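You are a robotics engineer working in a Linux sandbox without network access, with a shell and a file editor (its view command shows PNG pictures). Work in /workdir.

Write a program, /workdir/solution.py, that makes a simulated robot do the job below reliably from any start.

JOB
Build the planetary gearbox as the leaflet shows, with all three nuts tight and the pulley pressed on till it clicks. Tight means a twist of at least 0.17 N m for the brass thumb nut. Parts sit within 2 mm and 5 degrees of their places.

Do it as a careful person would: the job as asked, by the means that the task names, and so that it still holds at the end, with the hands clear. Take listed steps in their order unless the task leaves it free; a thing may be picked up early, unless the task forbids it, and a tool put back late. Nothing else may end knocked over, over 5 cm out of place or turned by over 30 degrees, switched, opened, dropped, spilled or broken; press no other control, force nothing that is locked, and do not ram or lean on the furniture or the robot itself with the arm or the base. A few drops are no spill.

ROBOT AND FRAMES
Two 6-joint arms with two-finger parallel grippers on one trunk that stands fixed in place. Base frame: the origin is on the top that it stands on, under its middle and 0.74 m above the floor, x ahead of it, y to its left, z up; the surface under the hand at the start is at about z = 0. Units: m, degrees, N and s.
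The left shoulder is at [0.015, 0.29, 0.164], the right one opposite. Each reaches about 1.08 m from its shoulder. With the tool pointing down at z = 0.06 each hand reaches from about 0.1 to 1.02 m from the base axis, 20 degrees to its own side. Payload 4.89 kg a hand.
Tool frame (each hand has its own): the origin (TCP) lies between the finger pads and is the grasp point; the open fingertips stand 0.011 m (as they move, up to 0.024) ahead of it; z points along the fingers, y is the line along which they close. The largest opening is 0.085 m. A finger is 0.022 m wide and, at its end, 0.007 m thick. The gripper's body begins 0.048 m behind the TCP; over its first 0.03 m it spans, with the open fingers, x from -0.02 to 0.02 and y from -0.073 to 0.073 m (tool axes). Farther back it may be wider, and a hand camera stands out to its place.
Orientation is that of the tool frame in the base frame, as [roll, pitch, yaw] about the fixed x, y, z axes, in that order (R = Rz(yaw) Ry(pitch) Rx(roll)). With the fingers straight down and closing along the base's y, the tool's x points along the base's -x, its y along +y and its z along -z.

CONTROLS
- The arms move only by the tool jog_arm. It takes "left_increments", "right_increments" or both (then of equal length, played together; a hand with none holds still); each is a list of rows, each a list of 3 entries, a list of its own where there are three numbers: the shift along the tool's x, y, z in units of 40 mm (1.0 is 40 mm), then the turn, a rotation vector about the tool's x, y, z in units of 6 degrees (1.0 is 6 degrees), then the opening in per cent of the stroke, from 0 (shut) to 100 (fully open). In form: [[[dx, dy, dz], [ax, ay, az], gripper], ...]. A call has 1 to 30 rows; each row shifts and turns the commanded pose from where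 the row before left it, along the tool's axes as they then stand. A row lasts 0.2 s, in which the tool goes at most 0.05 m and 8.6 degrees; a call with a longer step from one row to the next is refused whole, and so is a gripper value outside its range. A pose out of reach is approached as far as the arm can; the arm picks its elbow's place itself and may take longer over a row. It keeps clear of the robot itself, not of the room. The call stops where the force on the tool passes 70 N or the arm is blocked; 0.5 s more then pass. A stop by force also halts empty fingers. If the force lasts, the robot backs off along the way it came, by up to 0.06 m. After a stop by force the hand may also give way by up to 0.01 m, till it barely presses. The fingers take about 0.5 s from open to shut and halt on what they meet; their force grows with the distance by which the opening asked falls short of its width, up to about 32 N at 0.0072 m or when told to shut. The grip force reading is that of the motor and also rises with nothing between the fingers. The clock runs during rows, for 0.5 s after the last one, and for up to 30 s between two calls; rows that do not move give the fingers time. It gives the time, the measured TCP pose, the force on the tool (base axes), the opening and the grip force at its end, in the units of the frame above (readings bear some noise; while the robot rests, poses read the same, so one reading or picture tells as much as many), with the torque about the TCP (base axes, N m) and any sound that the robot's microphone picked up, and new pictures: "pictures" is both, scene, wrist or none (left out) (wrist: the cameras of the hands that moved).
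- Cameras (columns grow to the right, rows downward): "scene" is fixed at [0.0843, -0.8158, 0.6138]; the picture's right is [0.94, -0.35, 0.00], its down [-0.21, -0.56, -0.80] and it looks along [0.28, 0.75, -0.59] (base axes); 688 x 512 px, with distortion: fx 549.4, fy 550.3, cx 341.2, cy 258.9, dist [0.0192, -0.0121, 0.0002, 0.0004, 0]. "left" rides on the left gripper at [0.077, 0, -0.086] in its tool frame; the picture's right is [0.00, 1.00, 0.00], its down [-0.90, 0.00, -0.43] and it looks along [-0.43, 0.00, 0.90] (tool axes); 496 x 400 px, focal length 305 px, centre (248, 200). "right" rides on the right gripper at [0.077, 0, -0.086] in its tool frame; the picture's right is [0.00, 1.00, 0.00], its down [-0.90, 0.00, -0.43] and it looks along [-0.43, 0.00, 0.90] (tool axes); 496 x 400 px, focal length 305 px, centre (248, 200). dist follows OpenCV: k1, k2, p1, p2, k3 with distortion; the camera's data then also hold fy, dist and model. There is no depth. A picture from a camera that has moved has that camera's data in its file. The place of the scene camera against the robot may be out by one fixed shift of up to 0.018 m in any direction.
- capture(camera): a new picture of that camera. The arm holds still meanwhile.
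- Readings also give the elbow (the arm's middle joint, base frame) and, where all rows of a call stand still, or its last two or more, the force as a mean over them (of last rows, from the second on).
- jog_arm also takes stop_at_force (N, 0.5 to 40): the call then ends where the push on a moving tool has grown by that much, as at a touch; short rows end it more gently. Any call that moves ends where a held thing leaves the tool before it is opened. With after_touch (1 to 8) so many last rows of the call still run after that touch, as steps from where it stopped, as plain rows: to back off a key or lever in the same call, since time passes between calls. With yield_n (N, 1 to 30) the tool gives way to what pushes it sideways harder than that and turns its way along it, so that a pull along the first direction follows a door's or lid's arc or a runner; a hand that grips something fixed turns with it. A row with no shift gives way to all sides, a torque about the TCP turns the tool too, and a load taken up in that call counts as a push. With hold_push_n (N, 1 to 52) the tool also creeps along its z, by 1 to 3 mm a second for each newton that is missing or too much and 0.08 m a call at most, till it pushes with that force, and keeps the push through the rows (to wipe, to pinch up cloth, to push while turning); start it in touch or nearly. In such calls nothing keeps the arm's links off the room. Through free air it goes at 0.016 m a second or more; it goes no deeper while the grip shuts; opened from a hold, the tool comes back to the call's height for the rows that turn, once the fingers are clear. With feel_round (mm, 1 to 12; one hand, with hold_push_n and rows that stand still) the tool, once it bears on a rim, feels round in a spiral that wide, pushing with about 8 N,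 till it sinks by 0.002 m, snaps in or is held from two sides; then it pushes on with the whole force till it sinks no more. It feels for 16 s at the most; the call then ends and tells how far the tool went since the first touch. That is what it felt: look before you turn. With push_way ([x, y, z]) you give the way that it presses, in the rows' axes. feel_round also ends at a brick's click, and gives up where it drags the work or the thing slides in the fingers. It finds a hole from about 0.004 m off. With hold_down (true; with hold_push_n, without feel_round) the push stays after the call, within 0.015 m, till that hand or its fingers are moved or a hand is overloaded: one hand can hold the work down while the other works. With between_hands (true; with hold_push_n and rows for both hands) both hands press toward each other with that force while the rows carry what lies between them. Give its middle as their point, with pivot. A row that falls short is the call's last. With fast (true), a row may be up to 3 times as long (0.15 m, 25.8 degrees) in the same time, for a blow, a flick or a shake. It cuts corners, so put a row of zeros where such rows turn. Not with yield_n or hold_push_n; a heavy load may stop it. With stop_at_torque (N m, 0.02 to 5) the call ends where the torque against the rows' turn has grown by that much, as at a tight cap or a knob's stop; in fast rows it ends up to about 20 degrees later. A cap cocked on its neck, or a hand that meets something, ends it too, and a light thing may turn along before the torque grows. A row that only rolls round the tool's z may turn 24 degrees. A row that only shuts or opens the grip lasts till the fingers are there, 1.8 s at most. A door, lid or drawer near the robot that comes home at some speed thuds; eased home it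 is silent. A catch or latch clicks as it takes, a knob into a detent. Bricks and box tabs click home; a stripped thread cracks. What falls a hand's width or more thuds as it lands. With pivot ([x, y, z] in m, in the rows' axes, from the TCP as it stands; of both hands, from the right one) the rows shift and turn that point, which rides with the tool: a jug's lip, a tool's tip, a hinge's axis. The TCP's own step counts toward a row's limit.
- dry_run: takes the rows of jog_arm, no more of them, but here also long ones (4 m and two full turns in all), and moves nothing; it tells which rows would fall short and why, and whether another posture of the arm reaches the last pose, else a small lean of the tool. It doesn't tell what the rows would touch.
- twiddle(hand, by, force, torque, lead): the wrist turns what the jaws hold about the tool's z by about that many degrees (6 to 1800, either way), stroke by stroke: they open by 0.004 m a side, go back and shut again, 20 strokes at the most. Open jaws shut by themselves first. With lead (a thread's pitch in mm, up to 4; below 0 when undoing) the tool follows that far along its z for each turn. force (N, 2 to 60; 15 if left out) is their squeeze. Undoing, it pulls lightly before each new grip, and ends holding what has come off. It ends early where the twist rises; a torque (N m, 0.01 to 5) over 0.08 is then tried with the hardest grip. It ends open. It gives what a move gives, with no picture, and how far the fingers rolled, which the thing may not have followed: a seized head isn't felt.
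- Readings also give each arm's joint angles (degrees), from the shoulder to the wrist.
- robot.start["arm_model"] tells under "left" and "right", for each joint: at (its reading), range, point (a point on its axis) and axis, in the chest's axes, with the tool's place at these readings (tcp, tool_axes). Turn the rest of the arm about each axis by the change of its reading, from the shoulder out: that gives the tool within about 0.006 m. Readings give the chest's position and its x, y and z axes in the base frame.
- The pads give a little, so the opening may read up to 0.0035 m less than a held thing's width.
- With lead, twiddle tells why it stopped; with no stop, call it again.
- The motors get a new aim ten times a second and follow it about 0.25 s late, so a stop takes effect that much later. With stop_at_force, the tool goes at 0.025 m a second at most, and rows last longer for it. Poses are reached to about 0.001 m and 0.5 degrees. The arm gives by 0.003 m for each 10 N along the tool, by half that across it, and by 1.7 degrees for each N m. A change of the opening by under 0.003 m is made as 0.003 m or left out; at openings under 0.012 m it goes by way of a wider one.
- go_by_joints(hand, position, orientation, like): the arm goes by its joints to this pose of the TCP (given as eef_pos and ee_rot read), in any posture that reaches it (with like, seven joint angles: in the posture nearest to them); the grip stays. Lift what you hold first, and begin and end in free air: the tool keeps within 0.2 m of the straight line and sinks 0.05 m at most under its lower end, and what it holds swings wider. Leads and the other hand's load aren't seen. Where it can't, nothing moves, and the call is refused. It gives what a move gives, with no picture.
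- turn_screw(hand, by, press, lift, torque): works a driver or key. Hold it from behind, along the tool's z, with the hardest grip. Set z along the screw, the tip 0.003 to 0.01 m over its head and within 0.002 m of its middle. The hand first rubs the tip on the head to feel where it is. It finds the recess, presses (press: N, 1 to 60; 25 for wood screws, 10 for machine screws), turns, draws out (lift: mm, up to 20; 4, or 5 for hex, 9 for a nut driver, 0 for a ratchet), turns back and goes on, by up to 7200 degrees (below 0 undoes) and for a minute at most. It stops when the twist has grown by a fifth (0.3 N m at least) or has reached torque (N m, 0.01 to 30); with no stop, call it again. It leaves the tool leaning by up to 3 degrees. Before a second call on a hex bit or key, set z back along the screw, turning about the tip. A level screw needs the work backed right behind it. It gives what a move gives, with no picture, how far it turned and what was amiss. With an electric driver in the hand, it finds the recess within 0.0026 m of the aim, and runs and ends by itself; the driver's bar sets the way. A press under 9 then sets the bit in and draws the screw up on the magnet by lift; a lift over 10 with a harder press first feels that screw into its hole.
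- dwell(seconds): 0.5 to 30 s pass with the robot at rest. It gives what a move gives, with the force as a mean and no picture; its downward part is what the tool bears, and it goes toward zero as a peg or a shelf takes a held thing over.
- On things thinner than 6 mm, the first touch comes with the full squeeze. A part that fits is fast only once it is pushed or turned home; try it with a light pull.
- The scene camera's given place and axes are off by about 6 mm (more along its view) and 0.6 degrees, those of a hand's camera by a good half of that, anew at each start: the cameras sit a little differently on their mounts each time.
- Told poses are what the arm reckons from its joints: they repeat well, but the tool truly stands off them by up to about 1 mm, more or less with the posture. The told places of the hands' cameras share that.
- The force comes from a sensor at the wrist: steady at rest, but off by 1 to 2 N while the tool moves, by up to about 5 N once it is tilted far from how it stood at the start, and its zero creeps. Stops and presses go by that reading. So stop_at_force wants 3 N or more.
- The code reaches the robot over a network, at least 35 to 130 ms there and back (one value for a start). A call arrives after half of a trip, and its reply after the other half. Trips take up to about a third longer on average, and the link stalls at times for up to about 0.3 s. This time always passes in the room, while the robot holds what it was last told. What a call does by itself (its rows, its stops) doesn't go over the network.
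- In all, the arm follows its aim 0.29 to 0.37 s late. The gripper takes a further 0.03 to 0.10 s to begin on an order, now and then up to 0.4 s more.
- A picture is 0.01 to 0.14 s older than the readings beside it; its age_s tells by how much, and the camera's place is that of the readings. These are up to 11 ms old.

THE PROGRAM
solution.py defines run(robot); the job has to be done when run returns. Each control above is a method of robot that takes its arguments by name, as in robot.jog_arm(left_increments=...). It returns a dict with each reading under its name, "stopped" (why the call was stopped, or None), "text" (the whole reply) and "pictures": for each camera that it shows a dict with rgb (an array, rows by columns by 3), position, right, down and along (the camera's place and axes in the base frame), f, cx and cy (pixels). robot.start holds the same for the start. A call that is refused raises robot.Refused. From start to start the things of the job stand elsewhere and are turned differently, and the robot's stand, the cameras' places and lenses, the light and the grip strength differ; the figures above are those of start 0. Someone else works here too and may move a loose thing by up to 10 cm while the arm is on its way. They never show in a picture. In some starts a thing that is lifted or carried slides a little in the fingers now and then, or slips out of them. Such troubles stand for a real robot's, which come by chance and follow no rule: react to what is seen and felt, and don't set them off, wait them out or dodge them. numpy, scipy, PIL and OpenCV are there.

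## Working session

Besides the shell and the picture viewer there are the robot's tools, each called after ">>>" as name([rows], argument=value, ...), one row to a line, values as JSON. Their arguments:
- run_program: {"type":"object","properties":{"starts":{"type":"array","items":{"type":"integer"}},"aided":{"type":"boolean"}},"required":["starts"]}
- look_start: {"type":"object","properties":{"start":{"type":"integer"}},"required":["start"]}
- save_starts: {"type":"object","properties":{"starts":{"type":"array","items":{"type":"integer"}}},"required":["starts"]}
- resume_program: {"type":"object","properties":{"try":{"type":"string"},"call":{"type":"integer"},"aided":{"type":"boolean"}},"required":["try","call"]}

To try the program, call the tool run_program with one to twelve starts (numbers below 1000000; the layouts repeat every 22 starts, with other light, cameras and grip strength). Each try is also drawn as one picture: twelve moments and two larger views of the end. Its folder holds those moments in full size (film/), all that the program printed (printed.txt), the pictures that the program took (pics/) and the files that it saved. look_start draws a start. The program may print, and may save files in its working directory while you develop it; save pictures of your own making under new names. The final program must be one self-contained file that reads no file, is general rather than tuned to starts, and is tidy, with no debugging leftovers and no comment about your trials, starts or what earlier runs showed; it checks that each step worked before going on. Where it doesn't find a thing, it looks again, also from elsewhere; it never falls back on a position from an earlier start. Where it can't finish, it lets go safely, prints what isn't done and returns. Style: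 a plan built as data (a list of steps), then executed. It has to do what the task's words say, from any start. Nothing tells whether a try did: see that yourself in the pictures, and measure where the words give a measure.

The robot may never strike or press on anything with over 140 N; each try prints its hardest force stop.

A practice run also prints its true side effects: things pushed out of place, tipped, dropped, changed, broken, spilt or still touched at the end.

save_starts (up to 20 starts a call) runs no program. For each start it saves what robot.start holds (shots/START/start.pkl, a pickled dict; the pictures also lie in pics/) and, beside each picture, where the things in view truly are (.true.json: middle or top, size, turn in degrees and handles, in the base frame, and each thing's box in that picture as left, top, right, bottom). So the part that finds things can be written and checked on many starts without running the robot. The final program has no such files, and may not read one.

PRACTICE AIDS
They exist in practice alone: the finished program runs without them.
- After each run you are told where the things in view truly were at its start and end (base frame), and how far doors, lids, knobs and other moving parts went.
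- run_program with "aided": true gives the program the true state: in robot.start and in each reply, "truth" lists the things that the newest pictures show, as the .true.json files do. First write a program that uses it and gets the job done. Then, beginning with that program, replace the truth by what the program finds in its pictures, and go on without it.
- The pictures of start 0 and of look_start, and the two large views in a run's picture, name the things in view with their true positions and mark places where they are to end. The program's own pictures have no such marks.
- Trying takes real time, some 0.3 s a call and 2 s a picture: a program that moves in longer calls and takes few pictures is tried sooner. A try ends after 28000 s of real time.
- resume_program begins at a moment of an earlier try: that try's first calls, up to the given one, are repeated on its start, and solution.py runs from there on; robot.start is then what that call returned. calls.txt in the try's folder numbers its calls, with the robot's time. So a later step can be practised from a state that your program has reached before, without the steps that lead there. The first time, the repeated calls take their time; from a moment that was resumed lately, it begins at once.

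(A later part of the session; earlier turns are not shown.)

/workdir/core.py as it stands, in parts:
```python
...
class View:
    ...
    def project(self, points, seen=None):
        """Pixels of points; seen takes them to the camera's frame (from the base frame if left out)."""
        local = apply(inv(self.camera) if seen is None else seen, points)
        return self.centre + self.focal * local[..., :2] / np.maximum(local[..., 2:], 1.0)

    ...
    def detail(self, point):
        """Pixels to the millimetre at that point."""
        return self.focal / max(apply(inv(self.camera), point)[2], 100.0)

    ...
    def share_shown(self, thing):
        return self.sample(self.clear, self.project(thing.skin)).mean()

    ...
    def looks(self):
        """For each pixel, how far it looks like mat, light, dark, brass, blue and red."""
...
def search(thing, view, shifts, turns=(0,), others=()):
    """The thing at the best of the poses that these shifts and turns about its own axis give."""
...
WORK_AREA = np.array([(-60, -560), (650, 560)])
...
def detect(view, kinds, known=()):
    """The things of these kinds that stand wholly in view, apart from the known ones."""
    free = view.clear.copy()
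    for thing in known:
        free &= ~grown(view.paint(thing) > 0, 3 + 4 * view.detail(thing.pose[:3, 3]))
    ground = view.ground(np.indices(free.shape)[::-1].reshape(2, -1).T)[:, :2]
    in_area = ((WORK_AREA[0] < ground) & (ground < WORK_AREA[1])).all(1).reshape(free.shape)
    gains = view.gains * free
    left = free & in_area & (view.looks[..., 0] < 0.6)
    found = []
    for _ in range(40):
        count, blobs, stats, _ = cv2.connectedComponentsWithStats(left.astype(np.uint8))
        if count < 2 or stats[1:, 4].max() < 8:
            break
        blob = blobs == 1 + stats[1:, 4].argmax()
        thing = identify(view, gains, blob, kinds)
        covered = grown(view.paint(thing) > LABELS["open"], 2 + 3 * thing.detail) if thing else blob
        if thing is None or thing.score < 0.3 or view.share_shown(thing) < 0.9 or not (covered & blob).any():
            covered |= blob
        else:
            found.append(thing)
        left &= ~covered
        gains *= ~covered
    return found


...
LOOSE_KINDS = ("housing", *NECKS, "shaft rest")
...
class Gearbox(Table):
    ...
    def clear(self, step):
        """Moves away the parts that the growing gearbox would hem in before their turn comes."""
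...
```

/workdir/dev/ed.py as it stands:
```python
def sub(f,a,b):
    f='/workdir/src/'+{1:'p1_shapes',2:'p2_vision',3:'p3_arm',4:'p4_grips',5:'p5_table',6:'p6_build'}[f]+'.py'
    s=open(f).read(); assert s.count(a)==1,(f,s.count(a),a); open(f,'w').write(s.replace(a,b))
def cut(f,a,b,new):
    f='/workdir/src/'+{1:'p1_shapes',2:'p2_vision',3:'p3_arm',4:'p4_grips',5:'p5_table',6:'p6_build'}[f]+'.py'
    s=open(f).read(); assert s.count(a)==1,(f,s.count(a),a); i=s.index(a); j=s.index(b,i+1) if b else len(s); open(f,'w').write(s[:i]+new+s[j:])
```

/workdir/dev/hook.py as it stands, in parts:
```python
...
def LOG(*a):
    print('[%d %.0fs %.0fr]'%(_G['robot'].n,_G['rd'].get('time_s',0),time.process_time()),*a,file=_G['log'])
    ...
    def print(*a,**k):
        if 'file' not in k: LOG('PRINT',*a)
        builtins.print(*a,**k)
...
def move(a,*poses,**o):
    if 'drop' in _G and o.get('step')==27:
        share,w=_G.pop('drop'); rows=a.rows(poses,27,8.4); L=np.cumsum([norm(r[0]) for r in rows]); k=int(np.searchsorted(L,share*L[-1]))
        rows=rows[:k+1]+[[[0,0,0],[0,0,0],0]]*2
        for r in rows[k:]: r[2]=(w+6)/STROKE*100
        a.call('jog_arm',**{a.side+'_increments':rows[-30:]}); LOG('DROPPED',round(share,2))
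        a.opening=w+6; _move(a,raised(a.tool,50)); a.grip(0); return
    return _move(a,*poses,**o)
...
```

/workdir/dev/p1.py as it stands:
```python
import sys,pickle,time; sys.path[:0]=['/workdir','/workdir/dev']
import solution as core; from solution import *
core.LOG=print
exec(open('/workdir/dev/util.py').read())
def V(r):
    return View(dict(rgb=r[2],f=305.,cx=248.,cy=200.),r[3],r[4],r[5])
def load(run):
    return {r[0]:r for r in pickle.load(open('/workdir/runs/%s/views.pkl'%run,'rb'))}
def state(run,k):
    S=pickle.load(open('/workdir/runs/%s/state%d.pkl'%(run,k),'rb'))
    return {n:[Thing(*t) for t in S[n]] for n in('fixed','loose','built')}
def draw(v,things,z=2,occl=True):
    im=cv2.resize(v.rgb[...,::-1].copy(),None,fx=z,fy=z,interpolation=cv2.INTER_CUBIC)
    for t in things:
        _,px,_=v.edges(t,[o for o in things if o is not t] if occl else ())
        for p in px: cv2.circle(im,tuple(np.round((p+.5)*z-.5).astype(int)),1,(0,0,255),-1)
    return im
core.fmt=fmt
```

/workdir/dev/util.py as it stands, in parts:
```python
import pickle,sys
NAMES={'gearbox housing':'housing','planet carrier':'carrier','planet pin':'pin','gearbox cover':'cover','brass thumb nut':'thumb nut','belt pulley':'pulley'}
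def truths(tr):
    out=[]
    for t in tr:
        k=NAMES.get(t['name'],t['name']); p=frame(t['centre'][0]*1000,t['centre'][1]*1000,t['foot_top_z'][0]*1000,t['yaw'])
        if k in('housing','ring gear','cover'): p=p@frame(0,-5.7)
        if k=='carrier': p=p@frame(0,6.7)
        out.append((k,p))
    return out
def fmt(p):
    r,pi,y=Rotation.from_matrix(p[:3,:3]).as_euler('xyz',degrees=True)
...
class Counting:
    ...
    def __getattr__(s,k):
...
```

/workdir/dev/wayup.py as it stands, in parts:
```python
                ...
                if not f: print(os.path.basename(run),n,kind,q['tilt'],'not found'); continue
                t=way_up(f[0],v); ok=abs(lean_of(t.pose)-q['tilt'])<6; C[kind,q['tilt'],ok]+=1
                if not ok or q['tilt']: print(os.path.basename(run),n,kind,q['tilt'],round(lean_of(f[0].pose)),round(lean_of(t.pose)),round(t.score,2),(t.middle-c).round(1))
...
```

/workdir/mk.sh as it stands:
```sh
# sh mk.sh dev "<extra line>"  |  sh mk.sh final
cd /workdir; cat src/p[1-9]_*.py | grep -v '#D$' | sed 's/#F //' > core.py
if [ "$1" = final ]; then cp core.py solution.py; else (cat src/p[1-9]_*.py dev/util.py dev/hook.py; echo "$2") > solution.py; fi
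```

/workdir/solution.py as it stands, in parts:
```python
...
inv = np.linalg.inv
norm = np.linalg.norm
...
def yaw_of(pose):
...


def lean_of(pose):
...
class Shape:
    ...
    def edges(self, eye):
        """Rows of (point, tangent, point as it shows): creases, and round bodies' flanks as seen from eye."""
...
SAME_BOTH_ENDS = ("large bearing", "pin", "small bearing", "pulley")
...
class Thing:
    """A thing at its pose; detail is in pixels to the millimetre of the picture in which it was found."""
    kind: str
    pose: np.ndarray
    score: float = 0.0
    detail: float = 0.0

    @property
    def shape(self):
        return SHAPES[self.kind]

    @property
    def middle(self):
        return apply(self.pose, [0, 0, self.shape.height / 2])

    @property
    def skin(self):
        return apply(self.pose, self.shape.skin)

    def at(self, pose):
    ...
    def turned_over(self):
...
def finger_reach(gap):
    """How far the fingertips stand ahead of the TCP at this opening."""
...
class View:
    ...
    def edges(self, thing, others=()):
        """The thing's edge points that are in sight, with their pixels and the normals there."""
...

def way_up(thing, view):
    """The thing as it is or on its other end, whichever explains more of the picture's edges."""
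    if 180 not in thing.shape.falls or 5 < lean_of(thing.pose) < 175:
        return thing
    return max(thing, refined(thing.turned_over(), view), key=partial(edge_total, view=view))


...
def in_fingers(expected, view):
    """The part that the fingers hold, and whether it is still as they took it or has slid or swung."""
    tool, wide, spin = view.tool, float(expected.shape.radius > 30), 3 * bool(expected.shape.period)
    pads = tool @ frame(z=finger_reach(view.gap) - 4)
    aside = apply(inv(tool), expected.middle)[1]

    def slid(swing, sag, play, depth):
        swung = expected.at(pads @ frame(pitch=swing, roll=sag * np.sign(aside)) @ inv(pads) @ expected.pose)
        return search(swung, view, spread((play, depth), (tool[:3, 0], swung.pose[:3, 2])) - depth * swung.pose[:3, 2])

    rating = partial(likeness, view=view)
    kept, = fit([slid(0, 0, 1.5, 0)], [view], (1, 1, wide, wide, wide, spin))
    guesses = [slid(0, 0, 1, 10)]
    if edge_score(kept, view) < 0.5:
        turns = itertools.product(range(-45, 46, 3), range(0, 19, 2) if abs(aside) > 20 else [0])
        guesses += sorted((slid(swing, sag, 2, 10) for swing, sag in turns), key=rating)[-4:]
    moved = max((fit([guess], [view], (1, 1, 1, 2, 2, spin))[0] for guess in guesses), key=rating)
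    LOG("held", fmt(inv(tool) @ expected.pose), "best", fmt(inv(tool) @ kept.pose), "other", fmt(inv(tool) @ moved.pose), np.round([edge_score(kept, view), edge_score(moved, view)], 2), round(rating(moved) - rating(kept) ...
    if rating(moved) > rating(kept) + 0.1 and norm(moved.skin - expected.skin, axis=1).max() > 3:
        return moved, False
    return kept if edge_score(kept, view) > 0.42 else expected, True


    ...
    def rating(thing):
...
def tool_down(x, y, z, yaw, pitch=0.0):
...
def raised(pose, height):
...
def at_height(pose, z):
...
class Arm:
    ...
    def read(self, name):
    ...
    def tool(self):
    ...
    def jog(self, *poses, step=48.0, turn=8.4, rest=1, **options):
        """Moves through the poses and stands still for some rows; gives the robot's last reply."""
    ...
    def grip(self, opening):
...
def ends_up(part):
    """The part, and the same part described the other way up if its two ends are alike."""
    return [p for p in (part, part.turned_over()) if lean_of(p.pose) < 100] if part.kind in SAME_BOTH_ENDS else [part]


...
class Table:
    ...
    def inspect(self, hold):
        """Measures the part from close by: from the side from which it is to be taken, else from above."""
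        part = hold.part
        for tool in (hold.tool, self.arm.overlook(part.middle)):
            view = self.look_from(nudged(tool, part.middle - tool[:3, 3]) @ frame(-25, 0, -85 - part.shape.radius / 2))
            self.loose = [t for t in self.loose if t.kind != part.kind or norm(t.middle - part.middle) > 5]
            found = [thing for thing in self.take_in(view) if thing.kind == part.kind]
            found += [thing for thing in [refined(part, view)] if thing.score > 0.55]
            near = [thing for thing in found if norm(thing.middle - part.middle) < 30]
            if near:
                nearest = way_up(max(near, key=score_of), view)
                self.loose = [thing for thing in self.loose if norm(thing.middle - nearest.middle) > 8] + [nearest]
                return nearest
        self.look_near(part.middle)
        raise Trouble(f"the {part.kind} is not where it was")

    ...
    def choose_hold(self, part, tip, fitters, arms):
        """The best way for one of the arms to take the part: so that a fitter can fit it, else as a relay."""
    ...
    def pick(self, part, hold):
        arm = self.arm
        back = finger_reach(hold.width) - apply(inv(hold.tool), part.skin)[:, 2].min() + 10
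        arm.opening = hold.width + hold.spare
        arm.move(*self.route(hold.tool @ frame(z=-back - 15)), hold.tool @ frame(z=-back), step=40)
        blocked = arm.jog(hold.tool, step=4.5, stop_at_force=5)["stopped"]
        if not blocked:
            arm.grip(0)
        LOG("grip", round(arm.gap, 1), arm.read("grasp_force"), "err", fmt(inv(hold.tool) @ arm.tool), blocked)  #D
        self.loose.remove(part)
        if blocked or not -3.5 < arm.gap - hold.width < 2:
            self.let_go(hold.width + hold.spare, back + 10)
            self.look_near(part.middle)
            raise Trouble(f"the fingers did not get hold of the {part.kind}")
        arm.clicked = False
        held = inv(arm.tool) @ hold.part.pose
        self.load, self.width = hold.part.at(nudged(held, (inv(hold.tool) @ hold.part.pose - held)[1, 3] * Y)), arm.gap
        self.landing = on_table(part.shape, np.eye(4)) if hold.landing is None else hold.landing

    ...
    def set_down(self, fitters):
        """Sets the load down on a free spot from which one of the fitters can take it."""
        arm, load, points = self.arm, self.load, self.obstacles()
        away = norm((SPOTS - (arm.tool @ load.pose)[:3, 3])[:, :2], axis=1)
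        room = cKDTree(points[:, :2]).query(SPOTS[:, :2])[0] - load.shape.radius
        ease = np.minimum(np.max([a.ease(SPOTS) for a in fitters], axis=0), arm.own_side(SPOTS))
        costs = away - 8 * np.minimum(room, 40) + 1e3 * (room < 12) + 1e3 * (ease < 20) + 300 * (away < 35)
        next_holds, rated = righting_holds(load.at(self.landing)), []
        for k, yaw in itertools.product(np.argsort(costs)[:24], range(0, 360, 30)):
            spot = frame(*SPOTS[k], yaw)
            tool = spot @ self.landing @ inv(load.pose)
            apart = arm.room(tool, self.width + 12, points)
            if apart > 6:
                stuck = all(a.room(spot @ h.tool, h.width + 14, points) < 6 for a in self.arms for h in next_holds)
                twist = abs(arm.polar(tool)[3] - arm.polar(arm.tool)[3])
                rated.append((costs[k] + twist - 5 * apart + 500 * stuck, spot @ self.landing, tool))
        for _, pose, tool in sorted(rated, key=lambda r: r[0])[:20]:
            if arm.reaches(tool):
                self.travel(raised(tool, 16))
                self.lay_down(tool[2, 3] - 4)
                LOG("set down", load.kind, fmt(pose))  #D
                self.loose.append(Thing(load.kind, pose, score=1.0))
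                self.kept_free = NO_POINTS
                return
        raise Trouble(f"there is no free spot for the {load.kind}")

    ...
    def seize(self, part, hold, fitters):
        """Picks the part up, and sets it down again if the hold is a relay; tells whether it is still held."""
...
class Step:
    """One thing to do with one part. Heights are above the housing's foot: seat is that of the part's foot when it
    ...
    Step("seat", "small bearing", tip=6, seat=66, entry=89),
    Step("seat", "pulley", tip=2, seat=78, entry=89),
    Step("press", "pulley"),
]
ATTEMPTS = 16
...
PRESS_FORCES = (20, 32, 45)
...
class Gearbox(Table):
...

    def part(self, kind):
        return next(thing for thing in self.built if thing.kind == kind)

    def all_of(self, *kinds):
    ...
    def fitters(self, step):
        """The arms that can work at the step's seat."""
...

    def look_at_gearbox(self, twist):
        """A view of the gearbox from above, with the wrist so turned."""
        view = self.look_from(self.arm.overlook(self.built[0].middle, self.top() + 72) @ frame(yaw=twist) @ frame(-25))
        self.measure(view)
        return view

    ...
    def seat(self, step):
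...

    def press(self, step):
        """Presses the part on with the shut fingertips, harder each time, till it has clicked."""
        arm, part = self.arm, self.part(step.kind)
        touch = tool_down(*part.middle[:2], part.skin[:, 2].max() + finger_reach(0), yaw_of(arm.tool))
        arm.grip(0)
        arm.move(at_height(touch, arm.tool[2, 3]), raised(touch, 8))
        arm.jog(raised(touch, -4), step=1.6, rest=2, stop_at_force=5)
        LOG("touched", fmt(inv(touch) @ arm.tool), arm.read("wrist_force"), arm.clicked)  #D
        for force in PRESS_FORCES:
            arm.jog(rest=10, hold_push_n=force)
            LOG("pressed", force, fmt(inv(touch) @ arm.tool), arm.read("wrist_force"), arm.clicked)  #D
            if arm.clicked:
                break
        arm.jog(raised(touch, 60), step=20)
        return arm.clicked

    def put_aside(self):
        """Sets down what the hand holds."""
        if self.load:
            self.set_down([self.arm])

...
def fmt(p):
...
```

```bash
cd /workdir; cat > dev/slides.py <<'E'
import re,glob,numpy as np
from collections import defaultdict
R=defaultdict(list)
num=r'(-?[\d.]+)'
P=r'\(%s %s %s \| r%s p%s y%s\)'%((num,)*6)
for f in sorted(glob.glob('/workdir/runs/02[0-9]*/log.txt')+glob.glob('/workdir/runs/03*/log.txt')):
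    kind=None; cur=None
    for l in open(f):
        m=re.search(r'===== \d+ (.*)',l)
        if m: kind=m.group(1); cur=None
        m=re.search('held '+P+' best '+P+' other '+P+r' \[\s*([\d.]+)\s+([\d.]+)\s*\] '+num,l)
        if m: cur=dict(h=list(map(float,m.groups())),L=[],run=f.split('/')[-2],n=l[1:4])
        m=re.search('lowered '+P,l)
        if m and cur: cur['L'].append(float(m.group(3)))
        if cur and ('SLIP' in l or 'set down' in l): 
            if cur['L']: cur['fail']=1; R[kind].append(cur)
            cur=None
        if cur and ('placed' in l or 'twiddled' in l) and cur['L']: R[kind].append(cur); cur=None
np.set_printoptions(suppress=True,precision=2,linewidth=160)
for k,rows in R.items():
    A=np.array([[c['h'][6]-c['h'][0],c['h'][12]-c['h'][0],c['h'][14]-c['h'][2],c['h'][20],c['L'][-1],c['L'][0]<c['L'][-1]-2] for c in rows])
    print('==',k,len(A),'median dx_kept dx_other dz_other gain L caught',np.median(A,0),'mad',1.48*np.median(abs(A-np.median(A,0)),0),'caught %.2f'%A[:,5].mean())
    med=np.median(A,0)
    for c,a in zip(rows,A):
        if abs(a[4]-med[4])>1.0 or a[2]>med[2]+1.8 or abs(a[0]-med[0])>1.3: print('   ',c['run'],c['n'],a[:5],c['L'],'FAIL' if c.get('fail') else '')
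E
python3 dev/slides.py
```

```text
== large bearing 34 median dx_kept dx_other dz_other gain L caught [ 0.05 -0.76  0.86  0.01  0.1   0.  ] mad [0.33 0.4  0.26 0.   0.3  0.  ] caught 0.47
    028_start446 45  [ 0.36 -0.84  1.1   0.01  1.11] [-4.0, -3.2, 1.11] 
    031_start725 41  [ 0.04 -0.77  0.82  0.02  1.2 ] [-3.8, -2.1, -1.8, 1.2] 
== carrier 33 median dx_kept dx_other dz_other gain L caught [-0.1  -0.14  0.01  0.    0.08  0.  ] mad [0.27 0.3  0.41 0.   0.25 0.  ] caught 0.12
    028_start442 84  [ 0.21  0.35  2.77 -0.29 -0.2 ] [-0.2] 
    031_start707 68  [-2.05 -2.84  0.49  0.01  0.47] [0.47] 
== pin 99 median dx_kept dx_other dz_other gain L caught [-0.17 -0.37  0.38  0.    1.    0.  ] mad [0.24 0.41 0.58 0.   0.3  0.  ] caught 0.11
    029_start674 87  [-0.13 -0.33  0.37 -0.   -0.4 ] [-0.4] 
    029_start680 112 [-0.38 -1.64  2.3   0.04  1.1 ] [1.1] 
== ring gear 32 median dx_kept dx_other dz_other gain L caught [ 0.14  0.14 -0.15  0.   -0.17  0.  ] mad [0.33 0.33 0.33 0.   0.43 0.  ] caught 0.38
== planet gear 93 median dx_kept dx_other dz_other gain L caught [-0.19 -1.37  1.44  0.02  0.    0.  ] mad [0.25 0.22 0.41 0.01 0.15 0.  ] caught 0.16
    028_start457 168 [ 0.87 -1.7   3.29  0.06  0.79] [-15.0, -14.3, -13.1, 0.79] 
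== sun gear 28 median dx_kept dx_other dz_other gain L caught [-0.18 -0.53  0.59  0.    0.    0.  ] mad [0.33 0.48 0.78 0.01 0.15 0.  ] caught 0.21
    028_start457 218 [-1.4   1.83  1.35  0.01  1.63] [-11.97, -11.87, -9.97, 1.63] 
    030_start691 220 [ 0.83 -1.18  4.23  0.   -0.71] [-13.5, -1.8, -1.7, -1.7, -0.81, -0.71] 
    030_start692 325 [-0.04 -1.52  2.73  0.   -0.1 ] [-0.1] 
    031_start716 215 [-0.22 -1.98  2.79  0.04 -1.5 ] [-1.6, -1.5, -1.5] 
== cover 27 median dx_kept dx_other dz_other gain L caught [-0.29 -0.31  0.54  0.    0.43  0.  ] mad [0.25 0.25 0.33 0.   0.46 0.  ] caught 0.41
    029_start674 224 [-0.17 -0.2   0.53 -0.   -0.59] [-0.59] 
== thumb nut 79 median dx_kept dx_other dz_other gain L caught [-0.27 -0.7   0.96  0.01 -0.2   0.  ] mad [0.27 0.25 0.43 0.01 0.3  0.  ] caught 0.00
    028_start446 429 [ 1.3   3.   -1.43  0.06 -7.2 ] [-6.7, -6.7, -6.7, -7.2] FAIL
    028_start446 492 [-1.75 -2.34 -1.31  0.31 -8.2 ] [-8.3, -8.31, -8.3, -8.2] FAIL
    028_start456 382 [-1.87 -1.74  0.42  0.02 -0.39] [-0.39] 
== small bearing 24 median dx_kept dx_other dz_other gain L caught [-0.09 -1.28  1.22  0.01  0.05  0.  ] mad [0.19 0.51 0.54 0.01 0.22 0.  ] caught 0.29
    031_start707 315 [ 1.69 -1.49  4.1   0.08 -7.7 ] [-11.6, -8.1, -7.8, -7.7] FAIL
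== pulley 24 median dx_kept dx_other dz_other gain L caught [-0.21 -0.79  0.79  0.    0.2   0.  ] mad [0.47 0.6  0.49 0.01 0.15 0.  ] caught 0.29
    030_start698 461 [ 0.45 -1.57  1.95  0.03  1.4 ] [1.4] 
```

```bash
cd /workdir; grep -h "said" runs/0[23]*/log.txt | sed -E 's/^\[[^]]*\] +said //; s/[-0-9.]+//g' | cut -c1-110 | sort | uniq -c | sort -rn | head -20; grep -h -o "heard[^']*" runs/0[123]*/log.txt | sort | uniq -c; for f in runs/0[23]*/log.txt; do awk -v f=$f '/=====/{s=$5" "$6" "$7} /said.*(snap|click)/{print s}' $f; done | sort | uniq -c
```

```text
    115 ['head pan, tilt: [, ]']
     46 ['heard: snap']
     27 ['stopped in row  (left hand): the held thing left the tool; the commanded pose is now the measured one']
     24 ['the left tool went since the first touch: [, , ]', 'stopped in row  (left hand): it sank and bears again, or
     20 ['stopped in row  (right hand): the held thing left the tool; the commanded pose is now the measured one']
     12 ['the left tool went since the first touch: [, , ]']
      3 ['the right tool went since the first touch: [, , ]', 'stopped in row  (right hand): it sank and bears again, 
      2 ['the right tool went since the first touch: [, , ]']
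      2 ['heard: thud']
      1 ['the right tool went since the first touch: [, , ]', 'stopped in row  (right hand): the held thing left the t
     52 heard: snap
      2 heard: thud
     15 17 pulley 
     10 18 pulley 
     21 19 pulley 
```

```bash
cd /workdir; cat > /tmp/e.py <<'E'
from ed import *
sub(1,'''    """A thing at its pose; detail is in pixels to the millimetre of the picture in which it was found."""''',
'''    """A thing at its pose; detail is in pixels to the millimetre of the picture in which it was found.
    A sided thing has two ends that look alike but have turned out to differ."""''')
sub(1,'''    detail: float = 0.0

''','''    detail: float = 0.0
    sided: bool = False

''')
sub(4,'''    return [p for p in (part, part.turned_over()) if lean_of(p.pose) < 100] if part.kind in SAME_BOTH_ENDS else [part]
''','''    if part.sided or part.kind not in SAME_BOTH_ENDS:
        return [part]
    return [end for end in (part, part.turned_over()) if lean_of(end.pose) < 100]
''')
sub(2,'''def way_up(thing, view):
    """The thing as it is or on its other end, whichever explains more of the picture's edges."""
''','''def way_up(thing, view, before):
    """The thing as it is or on its other end: as it was before if it is sided, else as the edges tell."""
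    if before.sided:
        ends = (replace(end, sided=True) for end in (thing, thing.turned_over()))
        return max(ends, key=lambda end: end.pose[:3, 2] @ before.pose[:3, 2])
''')
sub(5,'way_up(max(near, key=score_of), view)','way_up(max(near, key=score_of), view, part)')
sub(5,'''        arm.clicked = False
''','')
sub(5,'self.loose.append(Thing(load.kind, pose, score=1.0))','self.loose.append(Thing(load.kind, pose, score=1.0, sided=load.sided))')
sub(2,'''    if rating(moved) > rating(kept) + 0.1 and norm(moved.skin - expected.skin, axis=1).max() > 3:
''','''    lead = rating(moved) - rating(kept) + 0.04 * norm(kept.middle - expected.middle)
    if lead > 0.11 and norm(moved.skin - expected.skin, axis=1).max() > 3:
''')
sub(6,'''    Step("seat", "pulley", tip=2, seat=78, entry=89),
    Step("press", "pulley"),
''','''    *[Step(action, "pulley", tip=2, seat=78, entry=89) for action in ("seat", "press")],
''')
cut(6,'    def press(self, step):','    def put_aside(','''    def press(self, step):
        """Presses the part on. One that goes home without a click is upside down: it comes off to be turned over."""
        if not (self.all_of(step.kind) or self.seat(step)):
            return False
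        if self.press_till_click(self.part(step.kind)):
            return True
        part = replace(self.built.pop().turned_over(), sided=True)
        self.loose.append(part)
        self.seize(part, self.choose_hold(part, step.tip, [], self.arms), self.fitters(step))
        return False

''')
sub(6,'''    def look_at_gearbox(self''','''    def press_till_click(self, part):
        """Presses on the part with the shut fingertips, harder each time; tells whether it has clicked."""
        arm = self.arm
        touch = tool_down(*part.middle[:2], part.skin[:, 2].max() + finger_reach(0), yaw_of(arm.tool))
        arm.grip(0)
        arm.move(at_height(touch, arm.tool[2, 3]), raised(touch, 8))
        arm.jog(raised(touch, -4), step=1.6, rest=2, stop_at_force=5)
        LOG("touched", fmt(inv(touch) @ arm.tool), arm.read("wrist_force"), self.clicked)  #D
        for force in PRESS_FORCES:
            arm.jog(rest=10, hold_push_n=force)
            LOG("pressed", force, fmt(inv(touch) @ arm.tool), arm.read("wrist_force"), self.clicked)  #D
            if self.clicked:
                break
        arm.jog(raised(touch, 60), step=20)
        return self.clicked

    def look_at_gearbox(self''')
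sub(6,'''    def part(self, kind):''','''    @property
    def clicked(self):
        return any(arm.clicked for arm in self.arms)

    def part(self, kind):''')
E
PYTHONPATH=dev python3 /tmp/e.py; sed -i 's/way_up(f\[0\],v)/way_up(f[0],v,f[0])/' dev/wayup.py; sh mk.sh dev "RESUME='/workdir/runs/030_start698/state19.pkl'"; python3 -c "
import solution,pickle; print(pickle.load(open('runs/030_start698/state19.pkl','rb'))['n'])"; grep -n "PLAN.index" dev/hook.py | cut -c1-80
```

```text
467
20:    return g,[s for s in rem if PLAN.index(s) not in SKIP]
22:    k=PLAN.index(rem[0]); LOG('=====',k,rem[0].kind)
56:    k=PLAN.index(step); rng=_G.setdefault('rng',np.random.default_rng(int(abs
```

>>> resume_program(try="030_start698", call=467, aided=true)

```text
start 698: the program ran to its end; ended at 1867 s after 49 calls; force stops 0; side effects: none; picture: runs/032_start698/film.png
truly, at the start (base frame, m): gearbox housing middle [0.398, 0.041, 0.034], turned 8.0 degrees; large bearing middle [0.159, 0.187, 0.006], turned 45.0 degrees; planet carrier middle [0.279, 0.022, 0.021], turned 12.0 degrees; planet gear middle [0.415, 0.231, 0.011], turned 93.0 degrees; planet pin middle [0.4, 0.352, 0.015], turned 123.0 degrees; planet gear middle [0.171, 0.279, 0.011], turned -15.0 degrees; planet gear middle [0.245, 0.287, 0.011], turned 169.0 degrees; ring gear middle [0.285, -0.119, 0.007], turned -111.0 degrees; sun gear middle [0.245, 0.157, 0.03], turned -44.0 degrees; gearbox cover middle [0.315, -0.352, 0.014], turned 157.0 degrees; small bearing middle [0.375, -0.234, 0.005], turned -33.0 degrees; brass thumb nut middle [0.116, 0.048, 0.007], turned 177.0 degrees; brass thumb nut middle [0.057, -0.078, 0.007], turned -5.0 degrees; brass thumb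 nut middle [0.576, -0.199, 0.007], turned 170.0 degrees; belt pulley middle [0.441, -0.08, 0.008], turned 9.0 degrees; gearbox leaflet middle [0.602, 0.052, 0.133], turned -95.0 degrees
truly, at the end (base frame, m): gearbox housing middle [0.397, 0.04, 0.034], turned 7.0 degrees; planet gear middle [0.419, 0.05, 0.041], turned 63.0 degrees; ring gear middle [0.402, 0.032, 0.037], turned -113.0 degrees; gearbox cover middle [0.402, 0.032, 0.058], turned -113.0 degrees; brass thumb nut middle [0.354, 0.002, 0.069], turned 123.0 degrees; brass thumb nut middle [0.447, 0.013, 0.069], turned -123.0 degrees; brass thumb nut middle [0.391, 0.088, 0.069], turned 169.0 degrees; belt pulley middle [0.397, 0.035, 0.085], turned -165.0 degrees
The gearbox is built.
```

```bash
cd /workdir; cut -c1-230 runs/032_start698/log.txt
```

```text
[467 1759s 2r] ===== 19 pulley
[470 1765s 2r] touched (-0.32 0.13 2.04 | r0.2 p-0.2 y0.0) [0.  0.9 5.1] False
[471 1767s 2r] pressed 20 (-0.38 -0.40 2.14 | r0.2 p-0.2 y0.0) [-3.8 -2.2 21.6] False
[472 1770s 2r] pressed 32 (-0.31 -0.28 2.14 | r0.4 p-0.3 y-0.1) [-3.  -1.1 30.6] False
[473 1773s 2r] pressed 45 (-0.38 -0.40 2.24 | r0.4 p-0.3 y-0.1) [-5.6 -3.6 44.7] False
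[475 1775s 2r] hold right (391.75 27.38 103.32 | r0.0 p45.0 y-128.2) 34 14 relay part (397.21 34.33 94.00 | r0.0 p0.0 y6.8)
[478 1783s 2r] grip 33.5 32.2 err (0.10 0.55 0.07 | r-0.1 p-0.2 y-0.3) None
[483 1796s 6r] set down pulley (271.14 67.92 16.98 | r-90.0 p45.0 y-8.2)
[485 1801s 7r] found []
[486 1801s 7r] hold right (268.12 38.75 26.53 | r-0.0 p45.0 y-97.6) 34 14 relay part (271.54 64.55 16.98 | r-90.0 p45.0 y-7.6)
[489 1808s 7r] grip 32.8 31.6 err (-0.23 -0.05 -1.00 | r0.3 p0.1 y0.1) None
[497 1819s 8r] set down pulley (230.00 60.00 0.00 | r0.0 p0.0 y7.4)
[499 1824s 8r] found [('pulley', '(230.64 60.18 0.00 | r0.0 p0.0 y0.4)', np.float64(0.69))]
[500 1824s 8r] hold right (230.64 60.18 25.50 | r0.0 p0.0 y-119.6) 34 14 direct part (230.64 60.18 0.00 | r0.0 p0.0 y0.4)
[503 1830s 8r] grip 33.5 31.6 err (-0.82 0.62 -0.30 | r0.0 p0.1 y-0.1) None
[504 1834s 9r] held (0.77 -0.00 25.80 | r0.1 p0.0 y-119.9) best (0.76 0.13 25.80 | r0.1 p0.0 y-119.9) other (0.26 0.11 26.18 | r0.6 p0.4 y-119.9) [0.66 0.65] -0.01
[504 1834s 9r] gearbox by cover (0.37 -0.23 0.00 | r0.0 p0.0 y0.1) 0.65
[506 1840s 9r] lowered (-0.26 0.50 0.30 | r-0.0 p0.0 y0.1) [-0.9  1.1  3.3]
[509 1846s 9r] gearbox by cover (0.10 -0.08 0.00 | r0.0 p0.0 y-0.1) 0.63
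[510 1852s 9r] gearbox by cover (-0.64 0.15 0.00 | r0.0 p0.0 y0.2) 0.67
[510 1852s 9r] placed (-0.61 0.86 0.07 | r-0.1 p-0.0 y0.0) 0.75 ([0.397, 0.035, 0.086], [0.078, 0.094], -165.0, 0)
[513 1858s 9r] touched (0.11 -0.45 0.74 | r0.1 p-0.1 y-0.0) [-0.3  2.1  1.3] False
[514 1860s 9r]    said ['heard: snap']
[514 1860s 9r] pressed 20 (0.09 -0.76 2.04 | r0.1 p-0.1 y-0.0) [-4.2 -2.  19.8] True
[515 1862s 9r] PRINT The gearbox is built.
```

```bash
cd /workdir; cat > /tmp/a.py <<'E'
import sys,glob,os; sys.path.insert(0,'dev')
from p1 import *
core.LOG=lambda *a:0
ims=[]
for run in sorted(glob.glob('runs/0[23]*')):
    if not os.path.exists(run+'/views.pkl'): continue
    for n,r in load(os.path.basename(run)).items():
        for q in r[6] or []:
            kind=NAMES.get(q['name'],q['name'])
            if kind in('pulley','large bearing','small bearing','pin','sun gear') and q['foot_top_z'][0]<.002 and 80<q['tilt']<110:
                v=V(r); c=np.array(q['centre'])*1000; px=v.project(c).astype(int)
                if not(45<px[0]<450 and 45<px[1]<355): continue
                f=[t for t in detect(v,LOOSE_KINDS,[]) if norm(t.middle-c)<20]
                print(run,n,kind,q['tilt'],round(v.detail(c),2),[(t.kind,round(lean_of(t.pose)),round(t.score,2),(t.middle-c).round(1).tolist()) for t in f])
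                s=np.s_[px[1]-45:px[1]+45,px[0]-45:px[0]+45]
                ims.append(np.vstack([cv2.resize(a,None,fx=2.4,fy=2.4,interpolation=cv2.INTER_CUBIC) for a in (r[2][s][...,::-1].copy(),(v.looks[s][...,:3]*255).astype(np.uint8))]))
while len(ims)%7: ims.append(ims[0]*0)
cv2.imwrite('v/a.png',np.vstack([np.hstack(ims[i:i+7]) for i in range(0,min(len(ims),21),7)]))
E
python3 /tmp/a.py
```

```text
runs/020_start7 89 pin 90 1.61 [('pin', 90, np.float64(0.53), [-0.1, 0.6, 0.0])]
runs/020_start7 115 pin 90 0.7 []
runs/020_start7 117 pin 90 0.98 [('pulley', 90, np.float64(0.41), [1.9, 5.8, 13.0])]
runs/020_start7 118 pin 90 0.88 [('pulley', 90, np.float64(0.37), [3.9, 5.1, 13.0])]
runs/020_start7 124 pin 90 0.71 [('pin', 90, np.float64(0.48), [1.3, 1.1, 0.0])]
runs/020_start7 130 pin 90 0.84 [('pin', 90, np.float64(0.56), [0.1, -0.4, 0.0])]
runs/020_start7 131 pin 90 0.7 [('pulley', 90, np.float64(0.38), [2.7, 3.8, 13.0])]
runs/028_start455 243 sun gear 101 0.86 [('sun gear', 100, np.float64(0.32), [10.3, -1.5, 0.1])]
runs/028_start455 244 sun gear 101 1.49 []
runs/028_start455 245 sun gear 101 1.21 [('sun gear', 100, np.float64(0.36), [11.8, 0.1, 0.1])]
runs/028_start455 246 sun gear 101 1.24 [('sun gear', 100, np.float64(0.33), [7.0, -1.3, 0.1])]
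runs/028_start455 247 sun gear 101 1.46 []
runs/028_start455 249 sun gear 101 1.29 [('sun gear', 100, np.float64(0.38), [-16.9, 0.8, 0.1])]
runs/030_start685 49 large bearing 90 1.45 []
runs/030_start685 52 large bearing 90 1.34 []
runs/030_start685 54 large bearing 90 0.69 []
runs/030_start685 56 large bearing 90 1.06 []
runs/030_start685 57 large bearing 90 0.91 []
runs/030_start685 65 large bearing 90 1.45 []
runs/030_start685 75 large bearing 90 0.98 []
runs/030_start685 78 large bearing 90 0.75 []
runs/030_start685 79 large bearing 90 0.85 []
runs/030_start685 82 large bearing 90 0.87 [('large bearing', 90, np.float64(0.71), [0.6, 0.4, 0.0])]
runs/030_start685 83 large bearing 90 0.74 [('pulley', 0, np.float64(0.31), [5.9, 2.9, -13.0])]
runs/030_start685 84 large bearing 90 0.85 []
runs/030_start685 86 large bearing 90 1.64 [('large bearing', 90, np.float64(0.73), [-0.4, 1.0, 0.0])]
runs/032_start698 485 pulley 90 1.67 []
```

View /workdir/v/a.png

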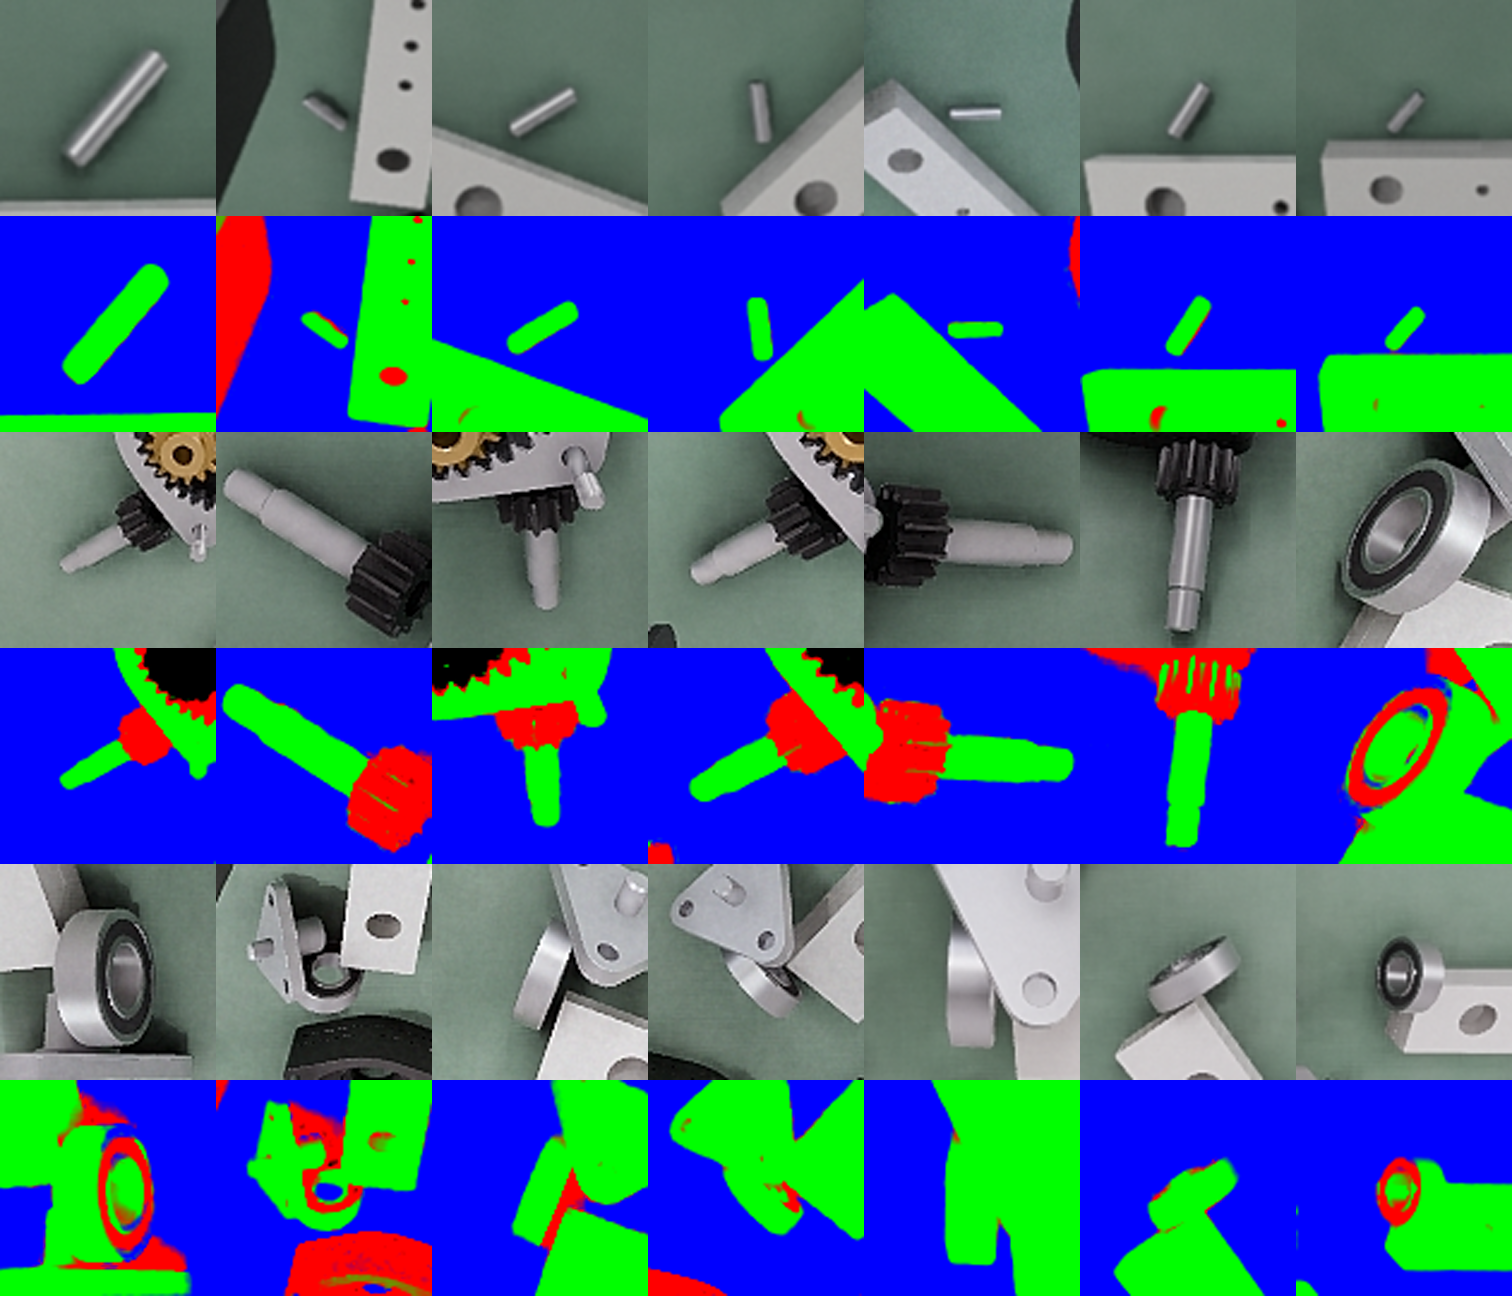

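```bash
cd /workdir; cat > /tmp/a.py <<'E'
import sys,glob,os; sys.path.insert(0,'dev')
from p1 import *
core.LOG=lambda *a:0
r=load('032_start698')[485]; v=V(r); S=state('030_start698',19)
known=S['fixed']+S['built'][:-1]+S['loose']
_id=core.identify
def ident(view,gains,blob,kinds):
    t=_id(view,gains,blob,kinds); print('blob',blob.sum(),np.argwhere(blob).mean(0)[::-1].round(),t and (t.kind,fmt(t.pose),round(t.score,2),round(view.share_shown(t),2))); return t
core.identify=ident
f=core.detect(v,LOOSE_KINDS,known)
cv2.imwrite('v/a.png',np.hstack([draw(v,f,1.5),cv2.resize((v.looks[...,:3]*v.clear[...,None]*255).astype(np.uint8),None,fx=1.5,fy=1.5)]))
E
python3 /tmp/a.py
```

```text
blob 2686 [241. 151.] ('shaft rest', '(830.35 939.70 0.00 | r0.0 p0.0 y141.3)', np.float64(0.09), np.float64(0.33))
blob 1902 [410. 244.] ('shaft rest', '(-391.82 1265.60 0.00 | r0.0 p0.0 y152.4)', np.float64(0.22), np.float64(1.0))
```

View /workdir/v/a.png

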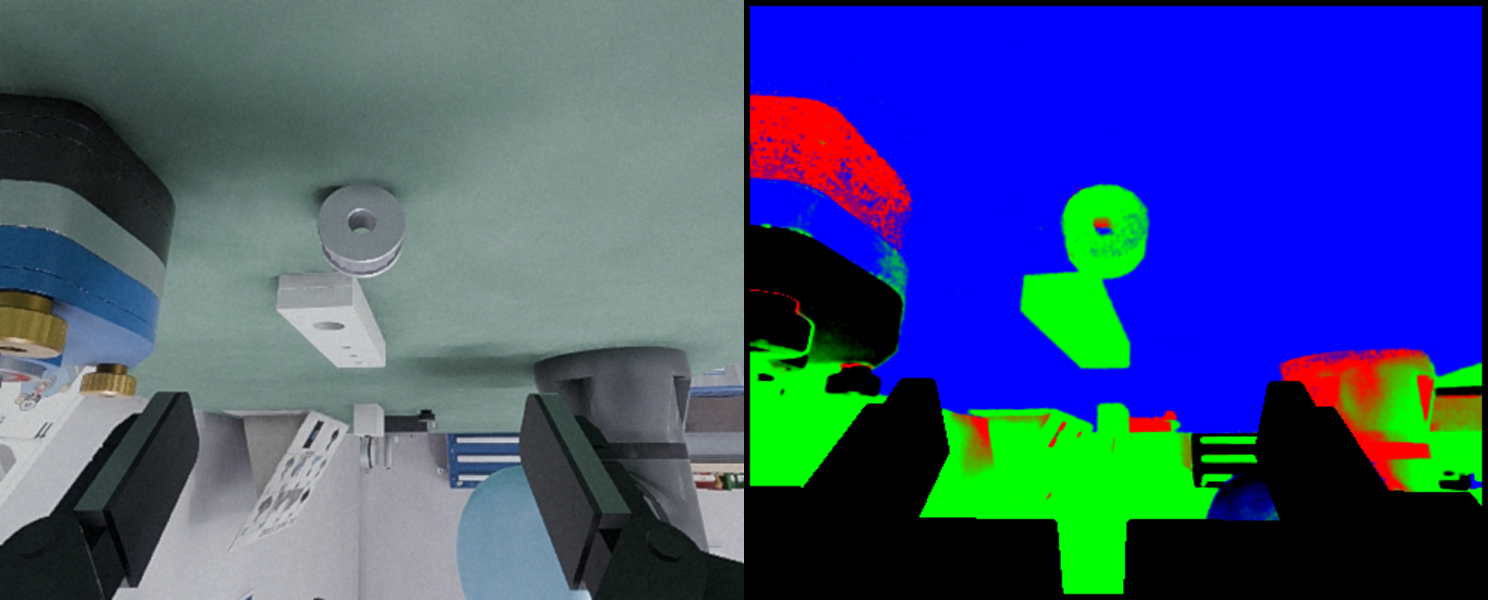

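```bash
cd /workdir; cat > /tmp/e.py <<'E'
from ed import *
sub(2,'''    in_area = ((WORK_AREA[0] < ground) & (ground < WORK_AREA[1])).all(1).reshape(free.shape)
    gains = view.gains * free
    left = free & in_area & (view.looks[..., 0] < 0.6)
''','''    free &= ((WORK_AREA[0] < ground) & (ground < WORK_AREA[1])).all(1).reshape(free.shape)
    gains, left = view.gains * free, free & (view.looks[..., 0] < 0.6)
''')
E
PYTHONPATH=dev python3 /tmp/e.py; sh mk.sh dev ""; cat > /tmp/a.py <<'E'
import sys,glob,os; sys.path.insert(0,'dev')
from p1 import *
core.LOG=lambda *a:0
_id=core.identify
def ident(view,gains,blob,kinds):
    t=_id(view,gains,blob,kinds); print('  blob',blob.sum(),np.argwhere(blob).mean(0)[::-1].round(),t and (t.kind,fmt(t.pose),round(t.score,2),round(view.share_shown(t),2))) if blob.sum()>60 else 0; return t
core.identify=ident
r=load('032_start698')[485]; v=V(r); S=state('030_start698',19)
f=core.detect(v,LOOSE_KINDS,S['fixed']+S['built'][:-1]+S['loose'])
ims=[draw(v,f,1.3)]
D=load('020_start7')
for n in (117,118,131):
    print(n); v=V(D[n]); f=core.detect(v,LOOSE_KINDS,[Thing('stand',np.eye(4))]); ims.append(draw(v,f,1.3))
cv2.imwrite('v/a.png',np.vstack([np.hstack(ims[:2]),np.hstack(ims[2:])]))
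E
python3 /tmp/a.py
```

```text
  blob 2686 [241. 151.] ('pulley', '(272.67 67.34 17.00 | r-90.0 p0.0 y-11.9)', np.float64(0.55), np.float64(1.0))
  blob 1902 [410. 244.] ('housing', '(73.80 372.67 0.00 | r0.0 p0.0 y24.4)', np.float64(0.2), np.float64(0.89))
117
  blob 10453 [124. 128.] ('housing', '(329.78 -8.31 0.00 | r0.0 p0.0 y-1.2)', np.float64(0.58), np.float64(1.0))
  blob 7886 [299. 170.] ('shaft rest', '(309.77 169.67 0.00 | r0.0 p0.0 y90.0)', np.float64(0.84), np.float64(1.0))
  blob 5379 [ 43. 274.] ('shaft rest', '(544.53 -5.45 0.00 | r0.0 p0.0 y82.7)', np.float64(0.22), np.float64(0.58))
  blob 3578 [216. 318.] ('shaft rest', '(541.96 122.17 0.00 | r0.0 p0.0 y88.9)', np.float64(0.42), np.float64(0.76))
  blob 626 [154. 237.] ('planet gear', '(450.38 40.68 0.00 | r0.0 p0.0 y10.4)', np.float64(0.53), np.float64(0.99))
  blob 546 [309. 301.] ('planet gear', '(474.18 257.09 0.00 | r0.0 p0.0 y-1.3)', np.float64(0.45), np.float64(1.0))
  blob 297 [286. 117.] ('pulley', '(272.06 145.91 17.00 | r-90.0 p0.0 y-40.2)', np.float64(0.41), np.float64(1.0))
118
  blob 8146 [377. 190.] ('shaft rest', '(309.54 170.23 0.00 | r0.0 p0.0 y90.0)', np.float64(0.82), np.float64(1.0))
  blob 5064 [273. 298.] ('housing', '(329.47 -8.41 0.00 | r0.0 p0.0 y-1.1)', np.float64(0.59), np.float64(0.84))
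  blob 1141 [473. 296.] ('shaft rest', '(541.76 128.36 0.00 | r0.0 p0.0 y89.1)', np.float64(0.65), np.float64(0.18))
  blob 859 [179. 150.] ('planet gear', '(117.81 75.20 0.00 | r0.0 p0.0 y-6.2)', np.float64(0.62), np.float64(1.0))
  blob 792 [186. 264.] ('pulley', '(207.20 -39.78 0.00 | r0.0 p0.0 y1.3)', np.float64(0.72), np.float64(1.0))
  blob 214 [317. 192.] ('pulley', '(274.41 144.85 17.00 | r-90.0 p0.0 y-43.7)', np.float64(0.37), np.float64(1.0))
  blob 212 [237. 380.] ('carrier', '(360.67 -156.51 0.00 | r0.0 p0.0 y80.6)', np.float64(0.75), np.float64(0.22))
  blob 108 [116. 251.] ('sun gear', '(137.70 -80.64 0.00 | r0.0 p0.0 y-3.1)', np.float64(0.46), np.float64(0.24))
  blob 63 [355. 319.] ('thumb nut', '(450.89 30.99 10.90 | r-90.0 p0.0 y-129.1)', np.float64(0.69), np.float64(0.25))
131
  blob 9538 [449.  61.] ('housing', '(72.76 388.18 0.00 | r0.0 p0.0 y59.4)', np.float64(0.15), np.float64(0.9))
  blob 4469 [248. 243.] ('shaft rest', '(309.38 169.60 0.00 | r0.0 p0.0 y90.1)', np.float64(0.83), np.float64(1.0))
  blob 2545 [128. 246.] ('housing', '(330.02 -8.63 -0.00 | r0.0 p0.0 y-1.1)', np.float64(0.61), np.float64(0.62))
  blob 1715 [250. 361.] ('shaft rest', '(606.42 182.06 0.00 | r0.0 p0.0 y2.2)', np.float64(0.47), np.float64(0.79))
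  blob 1237 [ 28. 268.] ('ring gear', '(347.38 -193.57 0.00 | r0.0 p0.0 y39.0)', np.float64(0.53), np.float64(0.62))
  blob 752 [ 92. 179.] ('pulley', '(207.31 -40.14 0.00 | r0.0 p0.0 y0.4)', np.float64(0.73), np.float64(1.0))
  blob 653 [170. 110.] ('planet gear', '(117.91 74.94 0.00 | r0.0 p0.0 y-6.6)', np.float64(0.52), np.float64(1.0))
  blob 335 [172. 314.] ('planet gear', '(450.25 40.73 0.00 | r0.0 p0.0 y-11.2)', np.float64(0.42), np.float64(0.99))
  blob 301 [ 50. 126.] ('sun gear', '(137.97 -81.70 0.00 | r0.0 p0.0 y-6.8)', np.float64(0.49), np.float64(1.0))
  blob 157 [299. 319.] ('thumb nut', '(468.29 260.71 4.46 | r44.0 p0.0 y-46.0)', np.float64(0.47), np.float64(0.84))
  blob 137 [223. 215.] ('pulley', '(273.01 143.75 17.00 | r90.0 p0.0 y-42.0)', np.float64(0.38), np.float64(1.0))
```

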